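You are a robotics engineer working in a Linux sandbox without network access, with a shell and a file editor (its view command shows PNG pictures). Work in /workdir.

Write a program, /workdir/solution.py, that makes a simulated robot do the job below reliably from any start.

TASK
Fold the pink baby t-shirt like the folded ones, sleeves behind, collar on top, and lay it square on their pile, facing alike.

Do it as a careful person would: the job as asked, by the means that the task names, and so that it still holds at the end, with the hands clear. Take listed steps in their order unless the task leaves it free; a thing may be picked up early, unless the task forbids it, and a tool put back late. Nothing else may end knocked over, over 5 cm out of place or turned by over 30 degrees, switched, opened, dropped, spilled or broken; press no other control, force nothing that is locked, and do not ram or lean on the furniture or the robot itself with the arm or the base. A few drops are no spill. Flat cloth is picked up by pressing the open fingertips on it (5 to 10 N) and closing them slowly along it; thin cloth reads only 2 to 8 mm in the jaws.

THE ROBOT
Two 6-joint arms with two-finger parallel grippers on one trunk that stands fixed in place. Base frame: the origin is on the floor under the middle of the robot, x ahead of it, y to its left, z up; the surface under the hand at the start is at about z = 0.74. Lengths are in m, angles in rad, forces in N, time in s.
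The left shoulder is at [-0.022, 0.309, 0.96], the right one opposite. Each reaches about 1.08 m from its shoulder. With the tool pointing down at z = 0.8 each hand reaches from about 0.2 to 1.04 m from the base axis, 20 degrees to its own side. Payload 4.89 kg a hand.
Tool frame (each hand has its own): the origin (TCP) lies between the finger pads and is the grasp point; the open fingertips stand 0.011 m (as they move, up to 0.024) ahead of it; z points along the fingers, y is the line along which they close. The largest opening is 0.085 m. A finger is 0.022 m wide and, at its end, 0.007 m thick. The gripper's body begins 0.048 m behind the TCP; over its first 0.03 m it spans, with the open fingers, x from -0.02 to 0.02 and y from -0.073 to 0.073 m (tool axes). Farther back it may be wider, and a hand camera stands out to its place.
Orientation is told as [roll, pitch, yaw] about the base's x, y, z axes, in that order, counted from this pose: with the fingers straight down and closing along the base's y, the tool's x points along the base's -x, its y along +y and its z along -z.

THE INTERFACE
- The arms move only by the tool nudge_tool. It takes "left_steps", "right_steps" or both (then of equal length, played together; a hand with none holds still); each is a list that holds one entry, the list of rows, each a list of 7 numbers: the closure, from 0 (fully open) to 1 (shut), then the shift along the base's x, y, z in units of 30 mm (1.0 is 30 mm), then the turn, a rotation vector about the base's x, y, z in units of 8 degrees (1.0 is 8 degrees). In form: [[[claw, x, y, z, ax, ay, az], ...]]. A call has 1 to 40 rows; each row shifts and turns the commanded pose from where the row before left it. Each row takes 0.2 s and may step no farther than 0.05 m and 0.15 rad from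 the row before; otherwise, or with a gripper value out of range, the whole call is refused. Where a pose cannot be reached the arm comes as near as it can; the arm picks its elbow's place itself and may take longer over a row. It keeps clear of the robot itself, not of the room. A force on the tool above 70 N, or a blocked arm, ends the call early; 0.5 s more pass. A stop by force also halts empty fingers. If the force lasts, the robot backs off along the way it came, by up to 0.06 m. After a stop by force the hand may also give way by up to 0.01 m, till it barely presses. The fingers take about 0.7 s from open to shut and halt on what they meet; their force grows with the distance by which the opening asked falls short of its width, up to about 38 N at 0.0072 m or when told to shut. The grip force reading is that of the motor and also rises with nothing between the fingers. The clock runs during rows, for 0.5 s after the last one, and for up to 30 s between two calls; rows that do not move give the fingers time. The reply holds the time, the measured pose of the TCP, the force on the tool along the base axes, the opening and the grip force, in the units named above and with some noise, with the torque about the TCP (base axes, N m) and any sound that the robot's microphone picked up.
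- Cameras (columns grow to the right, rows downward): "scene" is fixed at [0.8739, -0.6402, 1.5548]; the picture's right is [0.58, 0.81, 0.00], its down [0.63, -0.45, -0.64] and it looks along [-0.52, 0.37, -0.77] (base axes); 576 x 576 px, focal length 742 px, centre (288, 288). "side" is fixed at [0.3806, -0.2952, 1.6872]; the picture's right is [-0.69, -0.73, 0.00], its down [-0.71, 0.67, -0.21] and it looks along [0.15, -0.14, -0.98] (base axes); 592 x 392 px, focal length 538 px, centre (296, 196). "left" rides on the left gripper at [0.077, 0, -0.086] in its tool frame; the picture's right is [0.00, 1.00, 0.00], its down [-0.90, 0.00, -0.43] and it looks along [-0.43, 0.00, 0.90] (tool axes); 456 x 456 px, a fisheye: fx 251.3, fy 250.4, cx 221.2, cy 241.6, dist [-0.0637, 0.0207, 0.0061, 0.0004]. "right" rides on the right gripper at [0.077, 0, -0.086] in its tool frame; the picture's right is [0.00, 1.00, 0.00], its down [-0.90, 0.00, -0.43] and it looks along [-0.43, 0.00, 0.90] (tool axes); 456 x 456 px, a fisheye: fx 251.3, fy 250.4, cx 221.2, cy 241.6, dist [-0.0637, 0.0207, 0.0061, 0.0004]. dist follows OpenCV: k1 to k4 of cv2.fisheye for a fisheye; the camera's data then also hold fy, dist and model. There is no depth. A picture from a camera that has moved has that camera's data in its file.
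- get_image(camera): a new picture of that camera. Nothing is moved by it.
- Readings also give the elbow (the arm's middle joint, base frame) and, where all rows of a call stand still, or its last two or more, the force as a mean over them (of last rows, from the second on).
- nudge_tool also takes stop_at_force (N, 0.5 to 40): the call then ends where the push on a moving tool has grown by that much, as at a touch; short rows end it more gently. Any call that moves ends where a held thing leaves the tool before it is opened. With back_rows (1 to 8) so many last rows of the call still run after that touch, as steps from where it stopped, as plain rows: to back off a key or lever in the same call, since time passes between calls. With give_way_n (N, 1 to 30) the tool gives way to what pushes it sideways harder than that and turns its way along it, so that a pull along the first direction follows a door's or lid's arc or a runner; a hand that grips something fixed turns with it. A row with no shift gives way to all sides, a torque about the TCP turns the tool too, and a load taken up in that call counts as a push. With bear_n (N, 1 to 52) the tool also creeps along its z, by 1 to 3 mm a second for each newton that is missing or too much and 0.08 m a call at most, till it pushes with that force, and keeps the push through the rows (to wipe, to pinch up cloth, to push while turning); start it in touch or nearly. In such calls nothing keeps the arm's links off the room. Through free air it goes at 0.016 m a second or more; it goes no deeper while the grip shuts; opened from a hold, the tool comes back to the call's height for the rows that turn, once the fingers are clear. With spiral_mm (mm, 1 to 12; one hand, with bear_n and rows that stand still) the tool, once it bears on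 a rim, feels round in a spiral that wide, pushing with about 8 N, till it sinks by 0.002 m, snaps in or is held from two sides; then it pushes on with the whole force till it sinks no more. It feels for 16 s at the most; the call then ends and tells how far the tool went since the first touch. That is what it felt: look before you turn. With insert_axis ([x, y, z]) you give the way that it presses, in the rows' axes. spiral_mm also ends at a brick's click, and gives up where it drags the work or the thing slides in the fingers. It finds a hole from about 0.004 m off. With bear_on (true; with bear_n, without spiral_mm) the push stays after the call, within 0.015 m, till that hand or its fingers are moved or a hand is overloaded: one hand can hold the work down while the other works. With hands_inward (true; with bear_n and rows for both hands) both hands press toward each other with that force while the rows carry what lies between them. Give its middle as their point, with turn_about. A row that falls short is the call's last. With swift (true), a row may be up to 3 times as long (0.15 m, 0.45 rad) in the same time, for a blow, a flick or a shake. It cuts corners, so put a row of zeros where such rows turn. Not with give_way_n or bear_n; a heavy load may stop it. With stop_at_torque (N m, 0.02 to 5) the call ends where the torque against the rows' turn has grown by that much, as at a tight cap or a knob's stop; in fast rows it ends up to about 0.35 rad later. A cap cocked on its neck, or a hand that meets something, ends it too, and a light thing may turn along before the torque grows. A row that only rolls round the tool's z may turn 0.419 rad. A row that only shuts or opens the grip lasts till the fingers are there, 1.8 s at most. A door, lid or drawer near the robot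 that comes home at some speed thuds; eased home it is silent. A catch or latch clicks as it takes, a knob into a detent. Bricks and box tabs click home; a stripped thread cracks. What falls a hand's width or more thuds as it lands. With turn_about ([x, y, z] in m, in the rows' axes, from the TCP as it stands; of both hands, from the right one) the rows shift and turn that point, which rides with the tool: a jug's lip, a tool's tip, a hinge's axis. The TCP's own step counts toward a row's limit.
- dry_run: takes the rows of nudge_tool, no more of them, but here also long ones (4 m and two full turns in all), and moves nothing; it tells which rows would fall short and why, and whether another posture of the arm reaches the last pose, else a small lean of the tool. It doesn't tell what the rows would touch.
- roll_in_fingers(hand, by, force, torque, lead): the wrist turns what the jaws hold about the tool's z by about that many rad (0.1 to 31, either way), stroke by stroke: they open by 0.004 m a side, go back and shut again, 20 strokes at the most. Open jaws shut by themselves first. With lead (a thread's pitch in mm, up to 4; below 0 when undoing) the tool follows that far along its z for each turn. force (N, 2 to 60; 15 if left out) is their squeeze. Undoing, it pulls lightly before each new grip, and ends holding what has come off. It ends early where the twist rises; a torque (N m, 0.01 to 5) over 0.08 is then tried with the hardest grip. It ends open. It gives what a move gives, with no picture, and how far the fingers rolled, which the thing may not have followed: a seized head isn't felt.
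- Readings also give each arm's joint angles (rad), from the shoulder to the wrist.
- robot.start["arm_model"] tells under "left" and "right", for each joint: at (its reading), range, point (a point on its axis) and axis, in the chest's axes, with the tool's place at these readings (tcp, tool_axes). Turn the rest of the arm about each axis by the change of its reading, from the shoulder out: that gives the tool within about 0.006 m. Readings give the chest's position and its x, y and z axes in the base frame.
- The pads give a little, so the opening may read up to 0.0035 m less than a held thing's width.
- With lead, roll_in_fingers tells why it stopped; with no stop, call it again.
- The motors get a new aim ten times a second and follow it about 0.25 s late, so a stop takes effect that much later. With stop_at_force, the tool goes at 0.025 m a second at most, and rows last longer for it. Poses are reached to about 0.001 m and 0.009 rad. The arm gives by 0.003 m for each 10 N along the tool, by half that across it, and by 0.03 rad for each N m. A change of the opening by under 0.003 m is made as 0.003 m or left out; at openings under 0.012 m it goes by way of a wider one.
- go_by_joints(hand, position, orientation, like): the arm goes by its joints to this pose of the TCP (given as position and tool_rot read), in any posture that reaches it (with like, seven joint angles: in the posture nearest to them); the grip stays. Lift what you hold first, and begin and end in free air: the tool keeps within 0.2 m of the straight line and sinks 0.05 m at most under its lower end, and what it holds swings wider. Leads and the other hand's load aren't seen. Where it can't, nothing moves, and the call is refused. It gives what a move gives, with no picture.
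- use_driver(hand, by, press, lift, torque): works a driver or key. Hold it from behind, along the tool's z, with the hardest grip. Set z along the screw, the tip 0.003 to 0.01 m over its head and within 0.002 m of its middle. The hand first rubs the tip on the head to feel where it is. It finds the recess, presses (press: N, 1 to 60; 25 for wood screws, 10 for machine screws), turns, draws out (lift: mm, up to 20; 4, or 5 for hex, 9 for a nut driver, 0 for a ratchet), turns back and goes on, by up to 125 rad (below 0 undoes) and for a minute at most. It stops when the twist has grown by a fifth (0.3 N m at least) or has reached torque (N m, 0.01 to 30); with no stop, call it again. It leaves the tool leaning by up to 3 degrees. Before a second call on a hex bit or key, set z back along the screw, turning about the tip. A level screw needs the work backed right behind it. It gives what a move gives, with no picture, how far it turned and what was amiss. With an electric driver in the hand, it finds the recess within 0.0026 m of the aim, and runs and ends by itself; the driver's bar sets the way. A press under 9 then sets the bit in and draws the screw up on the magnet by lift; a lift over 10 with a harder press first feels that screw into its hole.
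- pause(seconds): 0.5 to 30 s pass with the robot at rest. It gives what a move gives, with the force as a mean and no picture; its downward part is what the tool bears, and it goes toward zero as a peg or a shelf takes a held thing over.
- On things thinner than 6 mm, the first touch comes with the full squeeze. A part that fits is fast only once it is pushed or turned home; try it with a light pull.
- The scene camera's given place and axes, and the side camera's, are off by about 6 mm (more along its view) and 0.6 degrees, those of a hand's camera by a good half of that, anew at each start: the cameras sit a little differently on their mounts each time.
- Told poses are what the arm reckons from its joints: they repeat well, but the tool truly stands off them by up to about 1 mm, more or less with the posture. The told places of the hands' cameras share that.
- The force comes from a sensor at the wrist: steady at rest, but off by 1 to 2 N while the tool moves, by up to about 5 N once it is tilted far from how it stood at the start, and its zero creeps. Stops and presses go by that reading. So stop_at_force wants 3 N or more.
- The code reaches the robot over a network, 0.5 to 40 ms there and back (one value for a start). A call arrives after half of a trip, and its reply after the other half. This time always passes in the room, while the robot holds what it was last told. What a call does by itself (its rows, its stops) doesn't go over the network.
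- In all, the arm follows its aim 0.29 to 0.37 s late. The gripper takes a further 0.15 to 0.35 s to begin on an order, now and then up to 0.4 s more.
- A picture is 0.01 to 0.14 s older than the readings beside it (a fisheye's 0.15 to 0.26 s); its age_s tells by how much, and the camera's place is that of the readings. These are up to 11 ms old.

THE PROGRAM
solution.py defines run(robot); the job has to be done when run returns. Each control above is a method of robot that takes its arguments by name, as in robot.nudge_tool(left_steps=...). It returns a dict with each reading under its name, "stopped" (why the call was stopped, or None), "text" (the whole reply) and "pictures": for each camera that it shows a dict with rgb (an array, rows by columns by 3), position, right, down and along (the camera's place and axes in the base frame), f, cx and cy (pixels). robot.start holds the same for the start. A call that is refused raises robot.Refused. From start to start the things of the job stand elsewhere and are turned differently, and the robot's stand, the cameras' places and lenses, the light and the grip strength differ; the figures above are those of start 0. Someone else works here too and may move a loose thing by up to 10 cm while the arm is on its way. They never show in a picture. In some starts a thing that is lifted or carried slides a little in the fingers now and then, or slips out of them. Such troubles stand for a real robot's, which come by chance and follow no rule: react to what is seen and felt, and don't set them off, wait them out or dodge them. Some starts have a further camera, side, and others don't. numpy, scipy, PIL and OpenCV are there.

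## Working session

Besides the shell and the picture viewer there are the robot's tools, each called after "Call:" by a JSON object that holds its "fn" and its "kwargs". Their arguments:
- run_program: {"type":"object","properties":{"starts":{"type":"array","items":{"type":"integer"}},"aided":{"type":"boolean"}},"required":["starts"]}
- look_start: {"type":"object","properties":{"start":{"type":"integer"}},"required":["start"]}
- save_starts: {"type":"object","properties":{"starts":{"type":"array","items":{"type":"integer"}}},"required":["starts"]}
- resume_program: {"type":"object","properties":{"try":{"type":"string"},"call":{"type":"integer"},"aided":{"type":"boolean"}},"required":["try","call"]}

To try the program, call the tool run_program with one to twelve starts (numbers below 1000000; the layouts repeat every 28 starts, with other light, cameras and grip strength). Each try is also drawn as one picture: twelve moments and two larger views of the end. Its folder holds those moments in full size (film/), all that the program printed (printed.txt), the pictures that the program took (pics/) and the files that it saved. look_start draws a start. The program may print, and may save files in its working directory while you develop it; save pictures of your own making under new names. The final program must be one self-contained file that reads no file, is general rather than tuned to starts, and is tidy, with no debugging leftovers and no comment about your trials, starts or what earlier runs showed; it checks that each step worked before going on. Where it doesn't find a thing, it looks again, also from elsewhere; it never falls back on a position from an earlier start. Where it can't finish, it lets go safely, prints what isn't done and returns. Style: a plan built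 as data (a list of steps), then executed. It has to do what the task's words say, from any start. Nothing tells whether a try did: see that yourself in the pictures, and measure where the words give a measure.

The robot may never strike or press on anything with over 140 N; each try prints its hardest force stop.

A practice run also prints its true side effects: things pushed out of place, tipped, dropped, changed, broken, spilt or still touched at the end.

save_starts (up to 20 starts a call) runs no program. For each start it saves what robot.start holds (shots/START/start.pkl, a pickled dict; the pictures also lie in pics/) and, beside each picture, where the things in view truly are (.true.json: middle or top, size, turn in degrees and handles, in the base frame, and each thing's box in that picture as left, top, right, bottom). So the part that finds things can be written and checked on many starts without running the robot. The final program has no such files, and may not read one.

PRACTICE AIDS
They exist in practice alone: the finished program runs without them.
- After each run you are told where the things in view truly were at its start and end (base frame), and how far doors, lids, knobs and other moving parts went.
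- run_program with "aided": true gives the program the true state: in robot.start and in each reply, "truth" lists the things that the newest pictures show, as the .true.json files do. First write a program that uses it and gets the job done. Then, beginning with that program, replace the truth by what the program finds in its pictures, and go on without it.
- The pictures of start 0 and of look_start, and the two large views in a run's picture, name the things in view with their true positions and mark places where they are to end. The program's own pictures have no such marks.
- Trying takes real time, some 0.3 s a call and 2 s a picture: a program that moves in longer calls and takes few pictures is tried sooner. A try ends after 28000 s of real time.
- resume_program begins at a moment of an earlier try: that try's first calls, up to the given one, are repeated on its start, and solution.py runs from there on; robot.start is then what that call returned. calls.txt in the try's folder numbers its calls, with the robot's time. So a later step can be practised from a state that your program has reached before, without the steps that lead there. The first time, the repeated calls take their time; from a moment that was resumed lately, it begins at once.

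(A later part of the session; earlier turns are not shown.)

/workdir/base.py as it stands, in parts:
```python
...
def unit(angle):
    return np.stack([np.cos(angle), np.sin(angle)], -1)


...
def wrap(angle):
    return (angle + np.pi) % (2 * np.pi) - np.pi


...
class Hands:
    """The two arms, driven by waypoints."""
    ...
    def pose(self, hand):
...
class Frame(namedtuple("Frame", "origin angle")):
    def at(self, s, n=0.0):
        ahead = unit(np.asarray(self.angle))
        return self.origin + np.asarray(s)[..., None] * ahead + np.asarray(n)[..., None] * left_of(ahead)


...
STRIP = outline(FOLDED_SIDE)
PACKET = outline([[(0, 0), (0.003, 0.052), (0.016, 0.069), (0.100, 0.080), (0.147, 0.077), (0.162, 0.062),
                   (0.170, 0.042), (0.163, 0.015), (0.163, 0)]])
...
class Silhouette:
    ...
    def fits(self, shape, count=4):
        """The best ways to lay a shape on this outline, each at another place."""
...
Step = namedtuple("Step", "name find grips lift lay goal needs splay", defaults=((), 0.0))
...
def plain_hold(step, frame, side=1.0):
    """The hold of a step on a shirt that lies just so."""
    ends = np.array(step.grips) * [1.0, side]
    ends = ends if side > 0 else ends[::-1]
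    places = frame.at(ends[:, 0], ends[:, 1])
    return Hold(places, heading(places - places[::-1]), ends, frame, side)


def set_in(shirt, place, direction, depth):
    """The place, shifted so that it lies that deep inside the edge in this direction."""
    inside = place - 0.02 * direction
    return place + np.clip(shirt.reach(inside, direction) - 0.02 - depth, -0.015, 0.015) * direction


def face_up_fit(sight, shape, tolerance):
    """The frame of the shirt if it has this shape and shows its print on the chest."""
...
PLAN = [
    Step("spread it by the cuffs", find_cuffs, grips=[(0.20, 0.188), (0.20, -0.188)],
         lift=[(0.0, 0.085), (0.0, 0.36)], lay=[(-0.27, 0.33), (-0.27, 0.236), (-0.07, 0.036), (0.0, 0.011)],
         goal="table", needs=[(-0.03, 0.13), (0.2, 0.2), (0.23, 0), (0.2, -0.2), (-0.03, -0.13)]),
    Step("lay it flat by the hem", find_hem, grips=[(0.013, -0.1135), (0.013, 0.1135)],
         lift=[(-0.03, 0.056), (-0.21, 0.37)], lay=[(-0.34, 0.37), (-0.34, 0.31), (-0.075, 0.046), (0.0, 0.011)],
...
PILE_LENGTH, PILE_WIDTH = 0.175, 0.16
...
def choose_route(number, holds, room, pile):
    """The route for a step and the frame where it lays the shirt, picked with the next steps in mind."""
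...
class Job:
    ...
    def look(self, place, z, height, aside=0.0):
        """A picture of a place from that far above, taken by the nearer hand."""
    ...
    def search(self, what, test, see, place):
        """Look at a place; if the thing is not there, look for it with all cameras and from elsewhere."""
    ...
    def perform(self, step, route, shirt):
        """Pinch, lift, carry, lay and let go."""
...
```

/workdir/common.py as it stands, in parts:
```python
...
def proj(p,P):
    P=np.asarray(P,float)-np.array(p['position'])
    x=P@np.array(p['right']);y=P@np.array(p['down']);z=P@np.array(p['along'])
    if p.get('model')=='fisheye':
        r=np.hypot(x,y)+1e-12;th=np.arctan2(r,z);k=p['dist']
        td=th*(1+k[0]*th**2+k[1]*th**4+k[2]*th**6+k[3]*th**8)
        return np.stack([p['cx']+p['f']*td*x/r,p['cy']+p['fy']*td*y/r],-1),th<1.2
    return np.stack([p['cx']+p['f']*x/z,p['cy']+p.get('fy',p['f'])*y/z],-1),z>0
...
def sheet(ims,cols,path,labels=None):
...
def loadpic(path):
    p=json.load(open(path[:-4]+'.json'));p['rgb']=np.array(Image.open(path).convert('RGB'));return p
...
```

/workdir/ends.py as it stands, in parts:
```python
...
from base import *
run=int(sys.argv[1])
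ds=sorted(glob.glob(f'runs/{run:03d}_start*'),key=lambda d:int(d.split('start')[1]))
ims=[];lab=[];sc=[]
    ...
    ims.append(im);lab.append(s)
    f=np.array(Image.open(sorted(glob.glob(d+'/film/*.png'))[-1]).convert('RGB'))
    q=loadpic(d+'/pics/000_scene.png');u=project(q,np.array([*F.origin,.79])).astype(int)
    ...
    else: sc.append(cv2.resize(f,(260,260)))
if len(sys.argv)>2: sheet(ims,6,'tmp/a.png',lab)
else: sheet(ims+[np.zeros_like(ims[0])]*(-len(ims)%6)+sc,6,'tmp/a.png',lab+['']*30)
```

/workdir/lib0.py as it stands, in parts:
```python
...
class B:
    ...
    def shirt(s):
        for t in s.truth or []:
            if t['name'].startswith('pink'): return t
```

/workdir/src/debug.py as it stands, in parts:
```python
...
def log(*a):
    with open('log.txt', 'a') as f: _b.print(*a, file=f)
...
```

```bash
cd /workdir && cat src/f_plan.py src/g_route.py
```

```text
# --------------------------------------------------------------------- plan
# In each step both hands pinch the shirt, lift it and lay it down again, dragging it across
# the line between them. Seen from the first grip to the second, they drag to the left.
#   find:  reads the hold off the shirt as it lies, or gives None where the step doesn't apply
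#   grips: s and n of the two pinches on the shirt
#   lift:  how far along the drag from the pinch, and how high
#   lay:   how far along the drag from the end, and how high
#   goal:  where the shirt is laid: on free "table", "here", or on the "pile"
#   needs: s and n of corners of the room that it takes there
#   splay: how far the hands lean apart

Step = namedtuple("Step", "name find grips lift lay goal needs splay", defaults=((), 0.0))

# places: of both pinches; outward: the heading of each pleat, away from the other hand;
# ends: s and n of both pinches once laid; side: -1 for the mirrored step; sense: -1 to turn the shirt over
Hold = namedtuple("Hold", "places outward ends frame side sense", defaults=(None, 1.0, 1.0))

Sight = namedtuple("Sight", "shirt print_place")


def plain_hold(step, frame, side=1.0):
    """The hold of a step on a shirt that lies just so."""
    ends = np.array(step.grips) * [1.0, side]
    ends = ends if side > 0 else ends[::-1]
    places = frame.at(ends[:, 0], ends[:, 1])
    return Hold(places, heading(places - places[::-1]), ends, frame, side)


def set_in(shirt, place, direction, depth):
    """The place, shifted so that it lies that deep inside the edge in this direction."""
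    inside = place - 0.02 * direction
    return place + np.clip(shirt.reach(inside, direction) - 0.02 - depth, -0.015, 0.015) * direction


def face_up_fit(sight, shape, tolerance):
    """The frame of the shirt if it has this shape and shows its print on the chest."""
    for fit in sight.shirt.fits(shape):
        if (fit.misfit < tolerance and sight.print_place is not None
                and norm(fit.frame.at(0.22) - sight.print_place) < 0.04):
            return fit.frame
    return None


def find_cuffs(step, sight):
    """A pinch at the upper end of each cuff, which is where the sleeve's edge runs on farther."""
    cuffs = [fit.frame for fit in sight.shirt.fits(CUFF, 6) if fit.misfit < 0.0035][:2]
    if len(cuffs) < 2:
        return None
    places = []
    for cuff in cuffs:
        along = np.linspace(0.015, 0.045, 7)
        side = min((1, -1), key=lambda k: np.abs(sight.shirt.distance(cuff.at(along, k * 0.040))).mean())
        places.append(cuff.at(0.014, side * 0.024))
    order = np.argsort([-place[1] for place in places])
    return [Hold(np.array(places)[order], np.array([c.angle + np.pi for c in cuffs])[order], np.array(step.grips))]


def find_hem(step, sight):
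    fit = sight.shirt.fits(HEM)[0]
    if fit.misfit > 0.012 or sight.shirt.area < 0.045:
        return None
    hold = plain_hold(step, fit.frame)
    places = [set_in(sight.shirt, set_in(sight.shirt, place, -unit(fit.frame.angle), 0.013), unit(outward), 0.017)
              for place, outward in zip(hold.places, hold.outward)]
    hold = hold._replace(places=np.array(places))
    if sight.print_place is None and sight.shirt.fits(FLAT)[0].misfit < 0.015:
        hold = hold._replace(ends=hold.ends[::-1], sense=-1.0)
    return [hold]


def fold_line(step, sight, frame, side):
    hold = plain_hold(step, frame, side)
    places = [set_in(sight.shirt, place, unit(outward), 0.022) for place, outward in zip(hold.places, hold.outward)]
    return hold._replace(places=np.array(places))


def find_first_side(step, sight):
    frame = face_up_fit(sight, FLAT, 0.012)
    return frame and [fold_line(step, sight, frame, side) for side in (1.0, -1.0)]


def find_second_side(step, sight):
    for side, shape in ONE_SIDE_OPEN.items():
        frame = face_up_fit(sight, shape, 0.016)
        if frame:
            return [fold_line(step, sight, frame, side)]
    return None


def find_middle(step, sight):
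    frame = face_up_fit(sight, STRIP, 0.018)
    if frame is None:
        return None
    hold = plain_hold(step, frame)
    return [hold._replace(ends=hold.ends * [0.0, 1.0])]


BODY = [(0, 0.13), (0.1, 0.13), (0.19, 0.165), (0.243, 0.205), (0.34, 0.05)]
PLAN = [
    Step("spread it by the cuffs", find_cuffs, grips=[(0.20, 0.188), (0.20, -0.188)],
         lift=[(0.0, 0.085), (0.0, 0.36)], lay=[(-0.27, 0.33), (-0.27, 0.236), (-0.07, 0.036), (0.0, 0.011)],
         goal="table", needs=[(-0.03, 0.13), (0.2, 0.2), (0.23, 0), (0.2, -0.2), (-0.03, -0.13)]),
    Step("lay it flat by the hem", find_hem, grips=[(0.013, -0.1135), (0.013, 0.1135)],
         lift=[(-0.03, 0.056), (-0.21, 0.37)], lay=[(-0.34, 0.37), (-0.34, 0.31), (-0.075, 0.046), (0.0, 0.011)],
         goal="table", needs=BODY + [(s, -n) for s, n in BODY[::-1]]),
    Step("fold one side behind", find_first_side, grips=[(0.022, 0.074), (0.305, 0.068)],
         lift=[(-0.018, 0.06), (-0.148, 0.29)], lay=[(-0.21, 0.29), (-0.21, 0.21), (-0.04, 0.035), (0.0, 0.006)],
         goal="table", needs=[(0.34, 0.09), (0, 0.09)] + [(s, -n) for s, n in BODY]),
    Step("fold the other side behind", find_second_side, grips=[(0.022, 0.074), (0.305, 0.068)],
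         lift=[(-0.015, 0.05), (-0.06, 0.11)], lay=[(-0.106, 0.132), (-0.102, 0.11), (-0.02, 0.025), (0.005, 0.006)],
         goal="here"),
    Step("fold it in half onto the pile", find_middle, grips=[(0.165, -0.057), (0.165, 0.057)],
         lift=[(0.0, 0.06), (0.0, 0.27)], lay=[(-0.173, 0.21), (-0.173, 0.16), (-0.035, 0.03), (0.0, 0.010)],
         goal="pile", splay=0.26),
]


# ------------------------------------------------------------------- routes

Pile = namedtuple("Pile", "frame top")
PILE_LENGTH, PILE_WIDTH = 0.175, 0.16

# The poses of both hands (an array of waypoints by hands by 6) over the pinch, at it, through
# the lift and the carry, through the lay, and clear above its end.
Route = namedtuple("Route", "cost poses")
HOVER = 0.07
CARRY_POINTS = 2


def off_pile(pile, places):
    """How far these places lie beside the pile."""
    rel = places - pile.frame.at(PILE_LENGTH / 2)
    ahead = unit(pile.frame.angle)
    return np.hypot(np.maximum(np.abs(rel @ ahead) - PILE_LENGTH / 2, 0),
                    np.maximum(np.abs(rel @ left_of(ahead)) - PILE_WIDTH / 2, 0))


def is_clear(hand, poses, pile):
    """Whether the arm reaches all these poses without touching the table or the pile."""
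    stance = posture(hand, poses)
    centres, radii = arm_balls(hand, poses)
    ground = np.full(centres.shape[:-1], TABLE_Z)
    if pile:
        ground[off_pile(pile, centres[..., :2]) < radii + 0.01] = pile.top
    return bool(stance.spare.min() > 0.004 and np.abs(stance.roll).max() < MOST_ROLL
                and (centres[..., 2] - radii > ground + 0.002).all())


def within_reach(hand, poses, toward, most):
    """Each pose, leant just so far toward that side that the arm reaches it, and by how much."""
    amounts = np.linspace(0, 1, 15)[:, None] * most * np.ones(len(poses))
    tried = np.repeat(poses[None], len(amounts), 0)
    tried[..., 4:] += amounts[..., None] * toward
    pick = (posture(hand, tried).spare > 0.012).argmax(0), np.arange(len(poses))
    return tried[pick], amounts[pick]


def track(step, hold, target, surface):
    """The places, heights and pleat headings of both pinches, waypoint by waypoint."""
    def shifted(places, path, sense):
        line = places[1] - places[0]
        return [places + sense * u * left_of(line) / norm(line) for u, _ in path]

    ends = target.at(hold.ends[:, 0], hold.ends[:, 1])
    if hold.frame:
        ends += (ends - ends[::-1]) * (norm(np.diff(hold.places, axis=0)) / norm(np.diff(ends, axis=0)) - 1) / 2
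    lift = [(0.0, HOVER), (0.0, 0.005)] + step.lift
    lay = step.lay + [(step.lay[-1][0] + 0.005, 0.08)]
    before, after = shifted(hold.places, lift, 1.0), shifted(ends, lay, hold.sense)
    lines = before[-1][1] - before[-1][0], ends[1] - ends[0]
    turn = wrap(heading(lines[1]) - heading(lines[0]))
    shares = np.linspace(0, 1, CARRY_POINTS + 2)[1:-1]
    between = [(1 - k) * before[-1].mean(0) + k * after[0].mean(0) + np.outer([-0.5, 0.5], unit(
        heading(lines[0]) + k * turn)) * ((1 - k) * norm(lines[0]) + k * norm(lines[1])) for k in shares]
    low, high = TABLE_Z + np.array(lift)[:, 1], surface + np.array(lay)[:, 1]
    heights = np.concatenate([low, low[-1] + shares * (high[0] - low[-1]), high])
    turns = turn + wrap(heading(ends - ends[::-1]) - turn - hold.outward)
    progress = np.concatenate([np.zeros(len(lift)), shares, np.ones(len(lay))])
    return np.array(before + between + after), heights, hold.outward + progress[:, None] * turns


def hand_routes(hand, places, heights, outward, splay, pile):
    """The ways for one hand to follow a track, with its camera on the outer or the inner side."""
    radial = unit(heading(places - BASE[hand][:2]))
    toward, most = radial.copy(), np.where(heights > heights[-2] + 0.05, 1.15, 0.7)
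    toward[:2] = unit(outward[0]) * np.sign(unit(outward[0]) @ radial[0])
    most[:2] = 0.55
    poses = np.column_stack([places, heights, outward, -splay * unit(outward)])
    poses, leans = within_reach(hand, poses, toward, most)
    poses[:2, 4:] = poses[np.argmax(leans[:2]), 4:]
    poses[-2, 2] += 0.02 * abs(poses[-2, 4:] @ left_of(unit(outward[-2])))
    cost = 3 * norm(poses[1, 4:]) ** 2 + 2 * leans[-2] ** 2 + (leans ** 2).mean()
    routes = []
    for camera_inside in (0, 1):
        poses = poses + [0, 0, 0, np.pi, 0, 0]
        roll = posture(hand, poses).roll.mean()
        poses[:, 3] += wrap(roll) - roll
        if is_clear(hand, poses, pile):
            routes.append(Route(cost + 0.03 * camera_inside + 0.02 * abs(wrap(roll)), poses))
    return routes


def best_route(step, hold, target, pile):
    """The easiest way for the two hands to do a step, or None."""
    places, heights, outward = track(step, hold, target, pile.top if step.goal == "pile" else TABLE_Z)
    routes = []
    for order in ((0, 1), (1, 0)):
        line = places[:, order[0]] - places[:, order[1]]
        if (line[:, 1] < -0.3 * norm(line)).any():
            continue
        options = {hand: [] for hand in HANDS}
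        for splay in (step.splay, step.splay + 0.2):
            for hand, k in zip(HANDS, order):
                options[hand] += [(route, arm_balls(hand, route.poses))
                                  for route in hand_routes(hand, places[:, k], heights, outward[:, k], splay, pile)]
            if not (options["left"] or options["right"]):
                break
            for (left, a), (right, b) in product(options["left"], options["right"]):
                gap = ball_gap(a, b).min()
                if gap > 0.012:
                    routes.append(Route(left.cost + right.cost + 5 * max(0.04 - gap, 0),
                                        np.stack([left.poses, right.poses], 1)))
            if routes:
                break
    return min(routes, key=lambda route: route.cost, default=None)


def free_places(step, side, room, pile):
    """For each direction, a few frames near both arms where the laid shirt has room, and what each costs."""
    corners = np.array(step.needs + step.needs[:1]) * [1.0, side]
    rim = np.vstack([np.linspace(a, b, 5)[:-1] for a, b in zip(corners[:-1], corners[1:])] + [corners.mean(0)])
    centres = room.grid.all_places()[::4, ::4].reshape(-1, 2)
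    centres = centres[room.distance(centres) < -0.06]
    far = sum(np.maximum(norm(centres - BASE[h][:2]) - 0.6, 0) ** 2 for h in HANDS)
    for angle in np.radians(np.arange(-180, 180, 15)):
        origins = centres - rim[-1, 0] * unit(angle) - rim[-1, 1] * left_of(unit(angle))
        points = Frame(origins[:, None], angle).at(rim[:, 0], rim[:, 1])
        slack = np.minimum(-room.distance(points), off_pile(pile, points) - 0.01).min(-1)
        crowding = (np.maximum(0.03 - slack, 0) / 0.03) ** 2
        rank = np.where(slack > -0.008, crowding + 5 * far, np.inf)
        for _ in range(4):
            best = np.argmin(rank)
            if np.isfinite(rank[best]):
                yield Frame(origins[best], angle), crowding[best]
            rank[norm(centres - centres[best]) < 0.04] = np.inf


def cost_ahead(number, frame, side, pile):
    """What the steps from this one on cost, up to the next that moves the shirt, if it lies so."""
    step = PLAN[number]
    sides = (-side,) if step.goal == "here" else (1.0, -1.0) if step.find is find_first_side else (1.0,)
    holds = [plain_hold(step, frame, k) for k in sides]
    if step.goal == "pile":
        holds, frame = [hold._replace(ends=hold.ends * [0.0, 1.0]) for hold in holds], pile.frame
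    routes = [best_route(step, hold, frame, pile) for hold in holds]
    cost = min((route.cost for route in routes if route), default=np.inf)
    if step.goal == "here" and np.isfinite(cost):
        cost += cost_ahead(number + 1, frame, 1.0, pile)
    return cost


def choose_route(number, holds, room, pile):
    """The route for a step and the frame where it lays the shirt, picked with the next steps in mind."""
    step, options = PLAN[number], []
    for hold in holds:
        if step.goal == "table":
            targets = free_places(step, hold.side, room, pile)
        else:
            targets = [(hold.frame if step.goal == "here" else pile.frame, 0.0)]
        for target, cost in targets:
            route = best_route(step, hold, target, pile)
            if route and step.goal == "table":
                cost += min(cost_ahead(number + 1, target, hold.side, pile), 100.0)
                if hold.frame:
                    cost += 0.1 * abs(wrap(target.angle - hold.frame.angle))
            if route:
                options.append((cost + route.cost, route, target))
    for cost, route, target in sorted(options, key=lambda option: option[0]):
        if is_safe(rows_between(route.poses[0], [Way(*poses) for poses in route.poses[1:]]), pile):
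            DEBUG and debug_route(step, cost, route, target)
            return route, target
    raise Trouble(f"the arms have no way to {step.name}")


def is_safe(rows, pile):
    return (all(is_clear(hand, rows[:, i], pile) for i, hand in enumerate(HANDS))
            and arm_gap(rows[:, 0], rows[:, 1]).min() > 0.008)
```

```bash
cd /workdir && cat src/h_job.py src/debug.py tmp/exp1.py
```

```text
# ---------------------------------------------------------------------- job

OPEN, READY, RELEASE, SHUT = 0.0, 0.58, 0.65, 1.0
CAMERA_UP, CAMERA_BACK = 0.11, 0.077      # a hand's camera, from the fingertips
CELL = 0.0015
MOST_STEPS = 16


class Job:
    def __init__(self, robot):
        self.hands = Hands(robot)
        self.fixed_cameras = [name for name in robot.start["pictures"] if name not in HANDS]
        self.overview = list(robot.start["pictures"].values())
        self.survey = []
        self.pile = None

    def travel(self, left, right, rest=0):
        """Take the empty hands to these poses by a way on which they touch nothing."""
        start = self.hands.poses()
        goal = Way(left, right, FAST, rest)
        high = [pose_of(p, max(p[2], 0.95), p[3], p[4:]) for p in (left, right)]
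        high = [within_reach(h, p[None], unit(heading(p[:2] - BASE[h][:2])), 1.0)[0][0] for h, p in zip(HANDS, high)]
        for ways in ([], [Way(*high)], [Way(start[0], PARK["right"]), Way(left, PARK["right"])],
                     [Way(PARK["left"], start[1]), Way(PARK["left"], right)],
                     [Way(PARK["left"], start[1]), Way(PARK["left"], PARK["right"]), Way(*high)],
                     [Way(start[0], PARK["right"]), Way(PARK["left"], PARK["right"]), Way(*high)]):
            if is_safe(rows_between(start, ways + [goal])[2:], self.pile):
                return self.hands.follow(ways + [goal])
        raise Trouble("the arms have no free way")

    def look(self, place, z, height, aside=0.0):
        """A picture of a place from that far above, taken by the nearer hand."""
        hand = min(HANDS, key=lambda h: norm(place - BASE[h][:2]) - 0.1 * SIDE[h] * (z > TABLE_Z))
        ahead = unit(heading(place - BASE[hand][:2]))
        for back in np.arange(0.0, 0.4, 0.01):
            pose = pose_of(place + (CAMERA_BACK - 0.03 - back) * ahead + aside * left_of(ahead),
                           z + height - CAMERA_UP, heading(ahead))
            if posture(hand, pose).spare > 0.015:
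                break
        self.hands.claw = dict.fromkeys(HANDS, OPEN)
        self.travel(*(pose if h == hand else PARK[h] for h in HANDS), rest=2)
        return self.hands.picture(hand)

    def search(self, what, test, see, place):
        """Look at a place; if the thing is not there, look for it with all cameras and from elsewhere."""
        for lookout in (None, (0.65, -0.25), (0.65, 0.25), (0.85, 0.0), None):
            for _ in range(3):
                if place is None:
                    break
                found, centre = see(place)
                if found and norm(centre - place) < 0.06:
                    return found
                place = centre
            pictures = [self.look(np.array(lookout), TABLE_Z, 0.46)] if lookout else []
            place = rough_place(pictures + [self.hands.picture(name) for name in self.fixed_cameras], test)
        raise Trouble(f"{what} is not to be seen")

    def see_shirt(self, place):
        picture = self.look(place, TABLE_Z, 0.45)
        self.survey = self.survey[:2] + [picture]
        view = TopView(picture, Grid(place, 0.36, CELL), TABLE_Z + 0.006)
        cells = pink_cells(view)
        shirt = largest_patch(ndimage.binary_closing(cells, iterations=3), view.grid, 0.012)
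        if shirt is None:
            return None, None
        white = ndimage.binary_erosion(shirt.mask, iterations=5) & ~cells & (view.bright > typical(view.bright, cells))
        print_place = view.grid.places(np.argwhere(white).mean(0)) if white.sum() * CELL ** 2 > 1e-4 else None
        DEBUG and debug_sight(view, shirt, white)
        return Sight(shirt, print_place), shirt.centre

    def see_pile(self, place):
        picture = self.look(place, TABLE_Z + 0.06, 0.36)
        top = self.pile.top if self.pile else TABLE_Z + 0.06
        shape = self.pile_shape(picture, place, top)
        if shape is None:
            return None, None
        if self.pile is None:
            self.survey = [picture, self.look(shape.centre, TABLE_Z + 0.06, 0.36, aside=-0.12)]
            top = top_height(self.survey, shape.centre)
            shape = self.pile_shape(picture, place, top)
        fit = shape.fits(PACKET)[0]
        DEBUG and log('PILE', np.round(fit.frame.at(0.087), 4), round(np.degrees(fit.frame.angle), 1), top, fit.misfit)
        return Pile(fit.frame, top) if fit.misfit < 0.012 else None, shape.centre

    @staticmethod
    def pile_shape(picture, place, top):
        view = TopView(picture, Grid(place, 0.25, CELL), top - 0.008)
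        return largest_patch(green_cells(view), view.grid, 0.012)

    def lies_as_seen(self, shirt, poses):
        """Whether the hands, hovering over their pinches, still see the cloth where it was."""
        for hand, pose in zip(HANDS, poses):
            picture = self.hands.picture(hand)
            view = TopView(picture, Grid(pose, 0.12, 0.002), TABLE_Z + 0.006)
            places = view.grid.all_places()
            depth = shirt.distance(places)
            near = (norm(places - pose[:2]) < 0.045) & (view.bright > 60) & (np.abs(depth) > 0.006)
            wrong = (pink_cells(view) != (depth < 0))[near].mean()
            DEBUG and log('   hover', hand, round(wrong, 3))
            if wrong > 0.15:
                return False
        return True

    def perform(self, step, route, shirt):
        """Pinch, lift, carry, lay and let go."""
        hands = self.hands
        poses = route.poses
        first_lay = len(poses) - 1 - len(step.lay)
        hands.claw = dict.fromkeys(HANDS, READY)
        self.travel(*poses[0], rest=1)
        if not self.lies_as_seen(shirt, poses[0]):
            raise Trouble("the shirt has been moved")
        hands.follow([Way(*poses[1], GENTLE)])
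        hands.pinch()
        hands.check_hold()
        hands.follow([Way(*p, CARRY) for p in poses[2:first_lay]] + [Way(*poses[first_lay], CARRY, 3)])
        DEBUG and hands.picture('scene')
        hands.check_hold()
        hands.follow([Way(*p, GENTLE) for p in poses[first_lay + 1:-1]])
        hands.grip(RELEASE)
        hands.follow([Way(*poses[-1], CARRY)])

    def let_go(self):
        """Put down whatever the hands hold, and lift them clear."""
        hands = self.hands
        if hands.claw["left"] == SHUT:
            hands.grip(RELEASE)
        poses = hands.poses()
        poses[:, 2] = np.maximum(poses[:, 2], TABLE_Z + 0.09)
        hands.follow([Way(*poses)])

    def work(self):
        self.pile = self.search("the pile", plainly_green, self.see_pile, rough_place(self.overview, plainly_green))
        place = rough_place(self.overview, plainly_pink)
        room = None
        number = 0
        for _ in range(MOST_STEPS):
            if PLAN[number].goal == "pile":
                self.pile = self.search("the pile", plainly_green, self.see_pile, self.pile.frame.at(PILE_LENGTH / 2))
            sight = self.search("the shirt", plainly_pink, self.see_shirt, place)
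            room = room or free_room(self.survey)
            step = PLAN[number]
            holds = step.find(step, sight)
            if not holds:
                raise Trouble(f"the shirt does not lie so that I can {step.name}")
            route, target = choose_route(number, holds, room, self.pile)
            try:
                self.perform(step, route, sight.shirt)
            except Trouble as trouble:
                log(trouble)
                self.let_go()
                continue
            place = target.at(0.17)
            number += 1
            if number == len(PLAN):
                self.look(self.pile.frame.at(PILE_LENGTH / 2), self.pile.top, 0.36)
                self.travel(PARK["left"], PARK["right"])
                return


def run(robot):
    job = Job(robot)
    try:
        job.work()
    except Trouble as trouble:
        print(f"Not done: {trouble}.")


import time as _time, builtins as _b
DEBUG = True
_T0 = _time.time()
def log(*a):
    with open('log.txt', 'a') as f: _b.print(*a, file=f)
def debug_call(hands, rows):
    L = hands.reading
    n = len(next(iter(rows.values())))
    log(f"   call {n} rows t={L['time_s']} wall={_time.time()-_T0:.0f}", *[f"| {h[0]} {np.round(hands.pose(h),3).tolist()} F={L[h+'_contact_force']} o={L[h+'_opening']}" for h in HANDS], L['stopped'] or '')
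    if L['stopped'] or 'short' in L['text']: log('   TEXT', [l for l in L['text'].split('\n') if not l.startswith(('left','right','chest','time'))])
def debug_route(step, cost, route, target):
    log(f"ROUTE {step.name}: cost {cost:.2f} own {route.cost:.2f} target {np.round(target.origin,3)} {np.degrees(target.angle):.0f}",
        'lean pinch', np.round(np.degrees(norm(route.poses[1,:,4:]))), 'max', np.round(np.degrees(norm(route.poses[:,:,4:]).max(0))), 'end', np.round(np.degrees(norm(route.poses[-2,:,4:]))),
        'gap %.3f' % arm_gap(route.poses[:,0], route.poses[:,1]).min())
_N=[0]
def debug_sight(view, shirt, white):
    from PIL import Image
    im=np.clip(view.rgb,0,255).astype('u1')
    for q in shirt.rim: im[tuple(np.round((q-shirt.grid.origin)/shirt.grid.cell).astype(int))]=(0,0,0)
    _N[0]+=1
    Image.fromarray(im[::-1,::-1]).save(f'sight{_N[0]:02d}.png')
    log('SIGHT',_N[0],'centre',np.round(shirt.centre,3),'area %.4f white %.5f'%(shirt.area,white.sum()*shirt.grid.cell**2),
        *['%s %.1f (%.3f %.3f %.0f)'%(k,1000*f.misfit,*f.frame.origin,np.degrees(f.frame.angle)) for k,sh in dict(hem=HEM,flat=FLAT,oL=ONE_SIDE_OPEN[1],oR=ONE_SIDE_OPEN[-1],strip=STRIP).items() for f in shirt.fits(sh)[:1] if f.misfit<0.03])


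def run(robot):
    KEY = {118.9: (6, (0.528, 0.073)), 129.4: (10, (0.724, 0.047)), 123.9: (12, (0.617, -0.096)), 130.7: (22, (0.872, 0.314)), 112.3: (7, (0.914, 0.274)), 131.7: (21, (0.76, -0.039))}
    start, pile = KEY[round(robot.start['time_s'], 1)]
    n, splay = VAR[start]
    PLAN[4] = PLAN[4]._replace(grips=[(0.165, -n), (0.165, n)], splay=splay, lay=[(-0.147, 0.21), (-0.147, 0.16), (-0.02, 0.035), (0.013, 0.015)])
    job = Job.__new__(Job)
    job.hands = Hands(robot); job.fixed_cameras = ['scene']; job.survey = []; job.pile = None
    here = job.hands.pose('right')[:2] - [0.04, 0.01]
    job.pile = job.search("the pile", plainly_green, job.see_pile, np.array(pile))
    sight = job.search("the shirt", plainly_pink, job.see_shirt, here)
    step = PLAN[4]
    route, target = choose_route(4, step.find(step, sight), None, job.pile)
    try:
        job.perform(step, route, sight.shirt)
    except Trouble as t:
        log(t); return
    job.look(job.pile.frame.at(PILE_LENGTH / 2), job.pile.top, 0.36)
VAR = {6: (0.020, 0.45), 12: (0.030, 0.40), 10: (0.040, 0.33), 22: (0.030, 0.40)}
```

```bash
cd /workdir && for r in 14 15 16; do python ends.py $r x; cp tmp/a.png tmp/e$r.png; done; python ends.py 13 x; cp tmp/a.png tmp/e13.png; python -c "
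from PIL import Image
ims=[Image.open(f'tmp/e{r}.png') for r in (14,15,16)]
b=Image.open('tmp/e13.png')
W=Image.new('RGB',(b.width,520))
for i,m in enumerate(ims): W.paste(m.crop((0,0,260,260)),(260*i,0))
W.paste(b,(0,260)); W.save('tmp/a.png'); print(W.size)
"
```

```text
6 s -112 66 n -104 113 n@-.07 (-78, 71) @0 (-99, 103) @.04 (-102, 91)
12 s -115 64 n -89 91 n@-.07 (-80, 82) @0 (-87, 89) @.04 (-83, 83)
10 s -112 67 n -104 92 n@-.07 (-92, 78) @0 (-102, 89) @.04 (-90, 69)
6 s -109 66 n -107 94 n@-.07 (-86, 71) @0 (-102, 91) @.04 (-106, 88)
7 s -93 86 n -88 125 n@-.07 (-61, 89) @0 (-73, 115) @.04 (-87, 125)
10 s -99 82 n -110 87 n@-.07 (-88, 69) @0 (-107, 82) @.04 (-110, 86)
12 s -101 73 n -96 105 n@-.07 (-87, 77) @0 (-96, 99) @.04 (-92, 105)
22 s -100 66 n -98 100 n@-.07 (-71, 80) @0 (-95, 97) @.04 (-98, 98)
(1560, 520)Traceback (most recent call last):
  File "/workdir/ends.py", line 25, in <module>
    q=loadpic(d+'/pics/000_scene.png');u=project(q,np.array([*F.origin,.79])).astype(int)
  File "/workdir/common.py", line 35, in loadpic
    p=json.load(open(path[:-4]+'.json'));p['rgb']=np.array(Image.open(path).convert('RGB'));return p
                ~~~~^^^^^^^^^^^^^^^^^^^
FileNotFoundError: [Errno 2] No such file or directory: 'runs/014_start6/pics/000_scene.json'
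Traceback (most recent call last):
  File "/workdir/ends.py", line 25, in <module>
    q=loadpic(d+'/pics/000_scene.png');u=project(q,np.array([*F.origin,.79])).astype(int)
  File "/workdir/common.py", line 35, in loadpic
    p=json.load(open(path[:-4]+'.json'));p['rgb']=np.array(Image.open(path).convert('RGB'));return p
                ~~~~^^^^^^^^^^^^^^^^^^^
FileNotFoundError: [Errno 2] No such file or directory: 'runs/015_start12/pics/000_scene.json'
Traceback (most recent call last):
  File "/workdir/ends.py", line 25, in <module>
    q=loadpic(d+'/pics/000_scene.png');u=project(q,np.array([*F.origin,.79])).astype(int)
  File "/workdir/common.py", line 35, in loadpic
    p=json.load(open(path[:-4]+'.json'));p['rgb']=np.array(Image.open(path).convert('RGB'));return p
                ~~~~^^^^^^^^^^^^^^^^^^^
FileNotFoundError: [Errno 2] No such file or directory: 'runs/016_start10/pics/000_scene.json'
```

View /workdir/tmp/a.png

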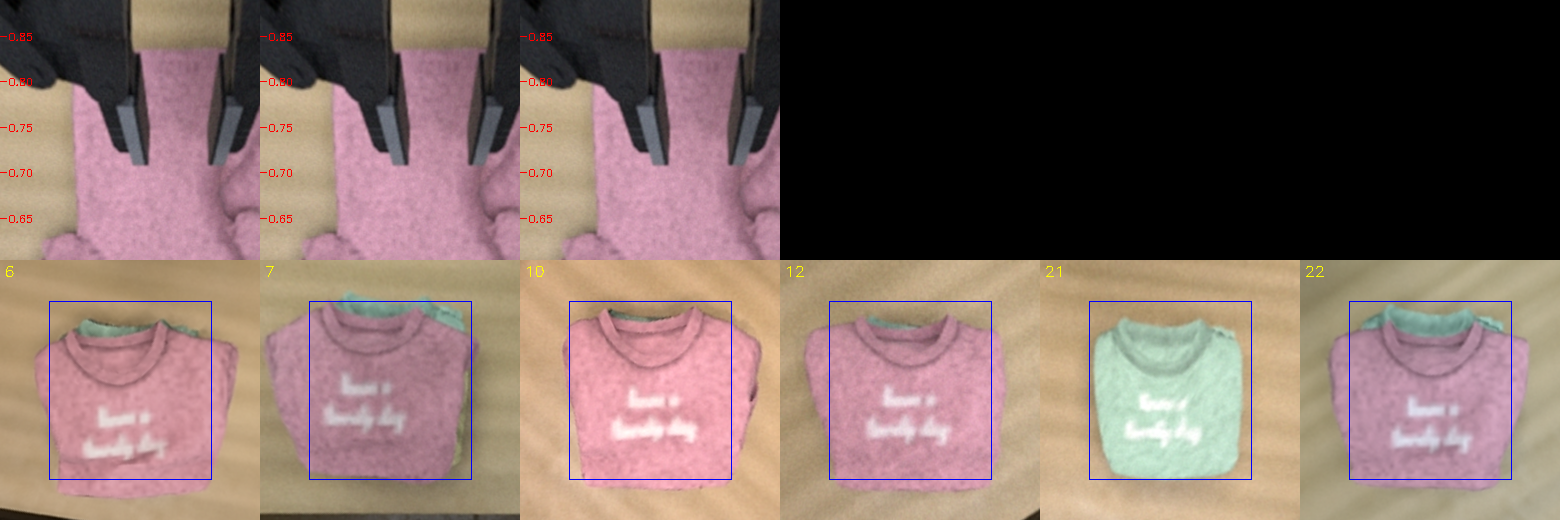

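```bash
cd /workdir && python - <<'E'
s=open('ends.py').read()
s=s.replace("run=int(sys.argv[1])\nds=sorted(glob.glob(f'runs/{run:03d}_start*'),key=lambda d:int(d.split('start')[1]))",
"ds=[d for run in eval('['+sys.argv[1]+']') for d in sorted(glob.glob(f'runs/{run:03d}_start*'),key=lambda d:int(d.split('start')[1]))]")
a=s.index("    f=np.array(Image.open(sorted(glob.glob(d+'/film");s=s[:a]+"sheet(ims,6,'tmp/a.png',lab)\n"
open('ends.py','w').write(s)
E
python ends.py 14,15,16; cat common.py; ls runs/014_start6 runs/014_start6/pics; cat runs/015_start12/log.txt | cut -c1-260
```

```text
6 s -112 66 n -104 113 n@-.07 (-78, 71) @0 (-99, 103) @.04 (-102, 91)
12 s -115 64 n -89 91 n@-.07 (-80, 82) @0 (-87, 89) @.04 (-83, 83)
10 s -112 67 n -104 92 n@-.07 (-92, 78) @0 (-102, 89) @.04 (-90, 69)
import pickle,json,numpy as np,cv2
from PIL import Image
def load(s): return pickle.load(open(f'/workdir/shots/{s}/start.pkl','rb'))
def truth(s):
    d=load(s);th={}
    for c in d['pictures']:
        for t in json.load(open(f'/workdir/shots/{s}/pics/000_{c}.true.json'))['things']:
            th[(t['name'],tuple(t['centre']))]=t
    return list(th.values())
def proj(p,P):
    P=np.asarray(P,float)-np.array(p['position'])
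    x=P@np.array(p['right']);y=P@np.array(p['down']);z=P@np.array(p['along'])
    if p.get('model')=='fisheye':
        r=np.hypot(x,y)+1e-12;th=np.arctan2(r,z);k=p['dist']
        td=th*(1+k[0]*th**2+k[1]*th**4+k[2]*th**6+k[3]*th**8)
        return np.stack([p['cx']+p['f']*td*x/r,p['cy']+p['fy']*td*y/r],-1),th<1.2
    return np.stack([p['cx']+p['f']*x/z,p['cy']+p.get('fy',p['f'])*y/z],-1),z>0
def ortho(p,x0,x1,y0,y1,z,res):
    xs=np.arange(x1,x0,-res);ys=np.arange(y1,y0,-res)
    X,Y=np.meshgrid(xs,ys,indexing='ij')
    uv,ok=proj(p,np.stack([X,Y,np.full_like(X,z)],-1))
    uv[~ok]=-10
    return cv2.remap(np.ascontiguousarray(p['rgb']),uv[...,0].astype('f4'),uv[...,1].astype('f4'),cv2.INTER_CUBIC)
def sheet(ims,cols,path,labels=None):
    h=max(i.shape[0] for i in ims);w=max(i.shape[1] for i in ims)
    rows=(len(ims)+cols-1)//cols
    S=np.zeros((rows*h,cols*w,3),'u1')
    for k,i in enumerate(ims):
        i=np.ascontiguousarray(i).copy()
        if i.ndim==2:i=np.dstack([i]*3)
        if labels: cv2.putText(i,str(labels[k]),(4,16),0,0.5,(255,255,0),1)
        S[k//cols*h:k//cols*h+i.shape[0],k%cols*w:k%cols*w+i.shape[1]]=i
    Image.fromarray(S).save(path)
def loadpic(path):
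    p=json.load(open(path[:-4]+'.json'));p['rgb']=np.array(Image.open(path).convert('RGB'));return p
def grid(o,x1,y1,res,step=0.05):
    o=o.copy()
    for x in np.arange(np.floor(x1/step)*step,x1-o.shape[0]*res,-step):
        v=int((x1-x)/res);cv2.line(o,(0,v),(6,v),(255,0,0));cv2.putText(o,f'{x:.2f}',(8,v+4),0,.35,(255,0,0),1)
    for y in np.arange(np.floor(y1/step)*step,y1-o.shape[1]*res,-step):
        u=int((y1-y)/res);cv2.line(o,(u,o.shape[0]-6),(u,o.shape[0]),(255,0,0));cv2.putText(o,f'{y:.2f}',(u-14,o.shape[0]-9),0,.35,(255,0,0),1)
    return o
def og(p,c,half,z=0.744,res=0.001):
    if isinstance(p,str): p=loadpic(p)
    return grid(ortho(p,c[0]-half,c[0]+half,c[1]-half,c[1]+half,z,res),c[0]+half,c[1]+half,res)
runs/014_start6:
calls.txt
film
film.png
log.txt
pics
printed.txt
sight01.png
solution.py

runs/014_start6/pics:
076_left.json
076_left.png
078_left.json
078_left.png
081_right.json
081_right.png
083_left.json
083_left.png
084_right.json
084_right.png
089_scene.json
089_scene.png
095_left.json
095_left.png
   call 15 rows t=127.5 wall=524 | l [0.651, -0.128, 1.05, -0.74, -0.005, 0.002] F=[0.4, 0.2, 0.3] o=0.0851 | r [0.42, -0.42, 1.049, 0.005, 0.002, 0.001] F=[0.1, 0.8, -0.8] o=0.0851 
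   call 5 rows t=129.3 wall=527 | l [0.566, -0.216, 1.05, -0.756, 0.004, -0.003] F=[0.2, 0.3, 0.5] o=0.0851 | r [0.42, -0.42, 1.05, -0.004, 0.0, 0.0] F=[0.3, 0.4, -0.1] o=0.0851 
PILE [ 0.6147 -0.0982] -32.5 0.796 0.0030268740323081147
   call 16 rows t=133.4 wall=533 | l [0.42, 0.419, 1.05, 0.004, -0.005, 0.002] F=[0.3, 0.0, 0.5] o=0.0851 | r [0.694, -0.34, 1.079, 0.127, -0.004, 0.003] F=[0.2, 1.0, -1.0] o=0.0851 
SIGHT 1 centre [ 0.632 -0.352] area 0.0530 white 0.00153 strip 4.8 (0.472 -0.307 -16)
ROUTE fold it in half onto the pile: cost 1.69 own 1.69 target [ 0.541 -0.051] -33 lean pinch [23. 34.] max [29. 34.] end [23. 34.] gap 0.033
   call 19 rows t=138.3 wall=538 | l [0.639, -0.322, 0.811, 1.295, -0.108, -0.383] F=[0.7, -0.8, 3.1] o=0.0358 | r [0.622, -0.38, 0.81, 1.295, 0.169, 0.582] F=[-0.4, 0.7, 1.7] o=0.0355 
   hover left 0.042
   hover right 0.0
   call 3 rows t=139.7 wall=544 | l [0.639, -0.323, 0.748, 1.294, -0.107, -0.387] F=[-0.1, -1.2, 9.0] o=0.0358 | r [0.623, -0.381, 0.748, 1.295, 0.163, 0.577] F=[-1.7, 1.9, 8.6] o=0.0358 
   call 10 rows t=142.9 wall=573 | l [0.639, -0.322, 0.749, 1.295, -0.111, -0.389] F=[-0.4, -1.2, 8.6] o=0.0061 | r [0.623, -0.382, 0.749, 1.297, 0.163, 0.582] F=[-1.1, 1.0, 10.0] o=0.0061 
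   call 18 rows t=147.2 wall=613 | l [0.682, -0.104, 1.003, 1.003, -0.213, -0.334] F=[0.4, -0.6, 2.5] o=0.0058 | r [0.648, -0.156, 1.003, 1.008, 0.319, 0.5] F=[-1.2, 0.8, 0.6] o=0.0051 
   call 14 rows t=150.7 wall=654 | l [0.547, -0.019, 0.811, 1.003, -0.208, -0.339] F=[1.2, -0.7, 3.8] o=0.0058 | r [0.514, -0.069, 0.812, 0.999, 0.321, 0.51] F=[-0.4, 0.5, 2.6] o=0.0051 
   call 1 rows t=152.2 wall=669 | l [0.547, -0.019, 0.811, 1.003, -0.208, -0.339] F=[0.7, -0.4, 3.6] o=0.0294 | r [0.514, -0.069, 0.812, 0.999, 0.321, 0.51] F=[-1.0, 0.3, 2.7] o=0.0301 
   call 2 rows t=153.2 wall=677 | l [0.542, -0.016, 0.876, 1.004, -0.217, -0.334] F=[0.3, -0.5, 2.7] o=0.0294 | r [0.511, -0.067, 0.876, 0.999, 0.329, 0.504] F=[-1.1, 0.4, 1.5] o=0.0301 
   call 18 rows t=157.5 wall=684 | l [0.649, -0.13, 1.046, -0.75, -0.004, 0.001] F=[0.0, 0.2, 0.5] o=0.0851 | r [0.42, -0.419, 1.05, 0.002, -0.001, 0.005] F=[0.2, 0.8, 0.4] o=0.0851 
```

View /workdir/tmp/a.png

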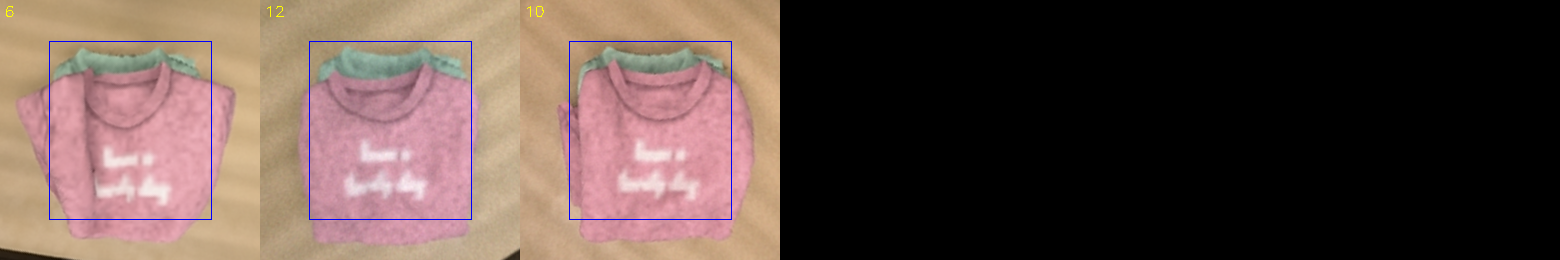

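```bash
cd /workdir && python - <<'E'
from common import *
import glob,re
ims=[]
for d in ['runs/013_start12','runs/013_start6','runs/013_start10','runs/015_start12','runs/014_start6','runs/016_start10']:
    f=sorted(glob.glob(d+'/pics/*_scene.png'))[-1];p=loadpic(f)
    L=[l for l in open(d+'/log.txt') if 'call' in l]
    k=[i for i,l in enumerate(L) if ' 1 rows' in l][-1]-2
    a=[eval(x) for x in re.findall(r'\| . (\[.*?\])',L[k])]
    c=(np.array(a[0][:3])+a[1][:3])/2-[0,0,.08]
    u=proj(p,c)[0].astype(int);im=np.pad(p['rgb'],((100,100),(100,100),(0,0)))[u[1]:u[1]+200,u[0]:u[0]+200]
    ims.append(cv2.resize(im,(400,400),interpolation=cv2.INTER_CUBIC))
sheet(ims,3,'tmp/a.png')
E
```

```text
(no output)
```

View /workdir/tmp/a.png

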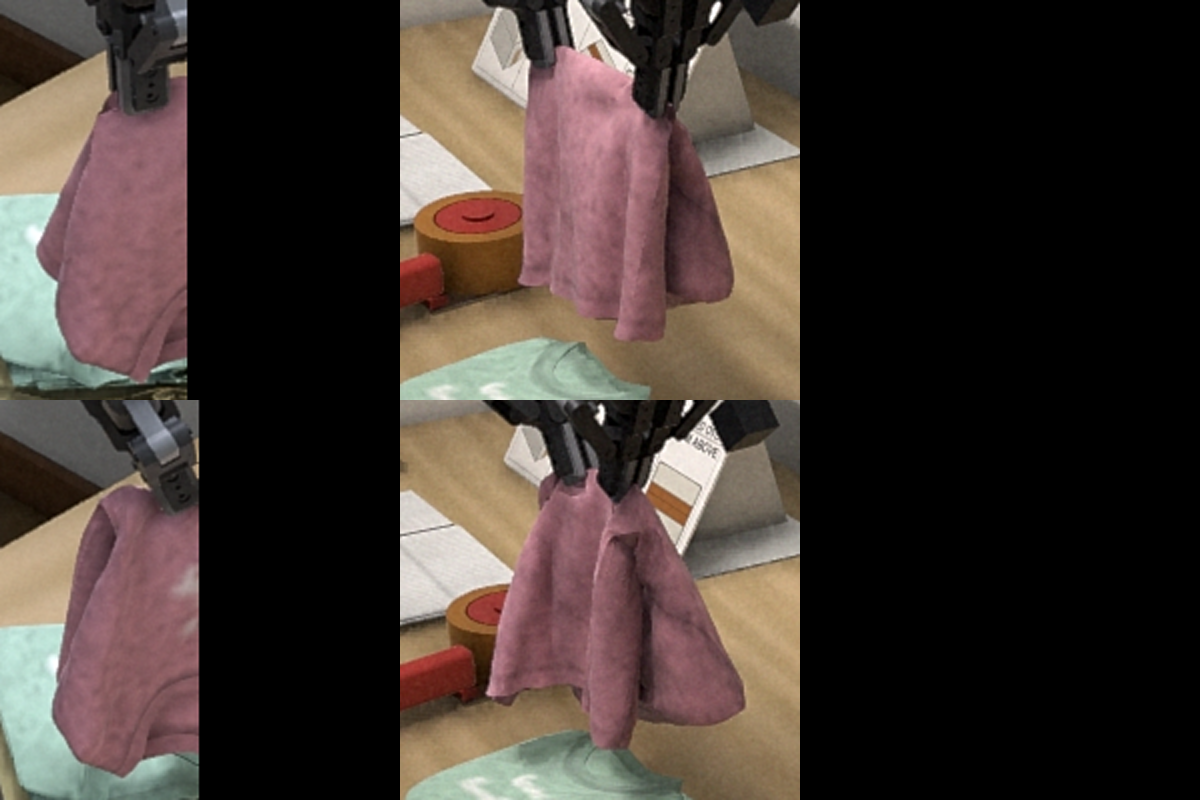

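```bash
cd /workdir && cat > tmp/exp2.py <<'E'


def find_shoulders(step, sight):
    frame = face_up_fit(sight, STRIP, 0.018)
    hold = plain_hold(step, frame)
    places = [set_in(sight.shirt, p, unit(frame.angle), 0.02) for p in hold.places]
    return [hold._replace(places=np.array(places), ends=hold.ends - [0.165, 0.0])]


def run(robot):
    KEY = {118.9: (6, (0.528, 0.073)), 129.4: (10, (0.724, 0.047)), 123.9: (12, (0.617, -0.096)), 130.7: (22, (0.872, 0.314)), 112.3: (7, (0.914, 0.274)), 131.7: (21, (0.76, -0.039))}
    start, pile = KEY[round(robot.start['time_s'], 1)]
    direct = start == 10
    G = [(0.312, 0.054), (0.312, -0.054)]
    PLAN[4] = Step('z', find_shoulders, G, lift=[(-0.02, 0.06), (-0.20, 0.40 if direct else 0.37)],
                   lay=[(0.025, 0.34), (0.02, 0.305), (-0.135, 0.15), (-0.10, 0.10), (-0.03, 0.045), (0.0, 0.02)], goal='pile' if direct else 'here', splay=0.26)
    job = Job.__new__(Job)
    job.hands = Hands(robot); job.fixed_cameras = ['scene']; job.survey = []; job.pile = None
    here = job.hands.pose('right')[:2] - [0.04, 0.01]
    job.pile = job.search("the pile", plainly_green, job.see_pile, np.array(pile))
    sight = job.search("the shirt", plainly_pink, job.see_shirt, here)
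    step = PLAN[4]
    holds = step.find(step, sight)
    if not direct:
        holds = [holds[0]._replace(frame=Frame(holds[0].frame.at(0.12), holds[0].frame.angle))]
    route, target = choose_route(4, holds, None, job.pile)
    job.perform(step, route, sight.shirt)
    if not direct:
        sight = job.search("the shirt", plainly_pink, job.see_shirt, target.at(0.08))
        fit = min(sight.shirt.fits(PACKET), key=lambda f: abs(wrap(f.frame.angle - target.angle)))
        log('packet', fit, target)
        G = [(0.145, 0.054), (0.145, -0.054)]
        PLAN[4] = step = Step('carry', None, G, lift=[(-0.02, 0.06), (-0.10, 0.25)], lay=[(-0.155, 0.19), (-0.155, 0.15), (-0.03, 0.04), (0.0, 0.02)], goal='pile', splay=0.26)
        hold = plain_hold(step, target)
        hold = hold._replace(places=np.array([set_in(sight.shirt, p, unit(target.angle), 0.024) for p in hold.places]))
        route, target = choose_route(4, [hold], None, job.pile)
        job.perform(step, route, sight.shirt)
    job.look(job.pile.frame.at(PILE_LENGTH / 2), job.pile.top, 0.36)
E
cat base.py tmp/exp2.py > solution.py; cat tmp/env.py | head -50; head -3 runs/013_start12/calls.txt; ls runs | tail
```

```text
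import sys,glob,time,pickle,os
sys.path.insert(0,'/workdir');sys.path.insert(0,'/workdir/tmp')
from common import *
import base
from base import *
base.log=print
np.set_printoptions(linewidth=200,suppress=True,precision=3)
def why(step,hold,target,pile,extra=0,orders=((0,1),(1,0))):
    places, heights, outward = track(step, hold, target, pile.top if step.goal == "pile" else TABLE_Z)
    keep=base.is_clear;base.is_clear=lambda *a:True
    for a,b in orders:
        line = places[:, a] - places[:, b]
        if (line[:, 1] < -0.3 * norm(line)).any(): continue
        R={h:list(hand_routes(h,places[:,k],heights,outward[:,k],step.splay+extra,pile)) for h,k in (('left',a),('right',b))}
        for h in HANDS:
            for r in R[h]:
                st=posture(h,r.poses);c,rad=arm_balls(h,r.poses);g=np.full(c.shape[:-1],TABLE_Z);g[off_pile(pile,c[...,:2])<rad+.01]=pile.top
                print(h,'spare',(st.spare*1000).astype(int),'roll %.1f %.1f'%(st.roll.min(),st.roll.max()),'gnd',((c[...,2]-rad-g).min(-1)*1000).astype(int),'lean',np.degrees(norm(r.poses[:,4:])).astype(int))
        for l in R['left']:
            for r in R['right']: print('gap',(arm_gap(l.poses,r.poses)*1000).astype(int))
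    base.is_clear=keep
1 2.4 s nudge_tool
2 2.4 s get_image
3 4.1 s nudge_tool
012_start7
013_start10
013_start12
013_start21
013_start22
013_start6
013_start7
014_start6
015_start12
016_start10
```

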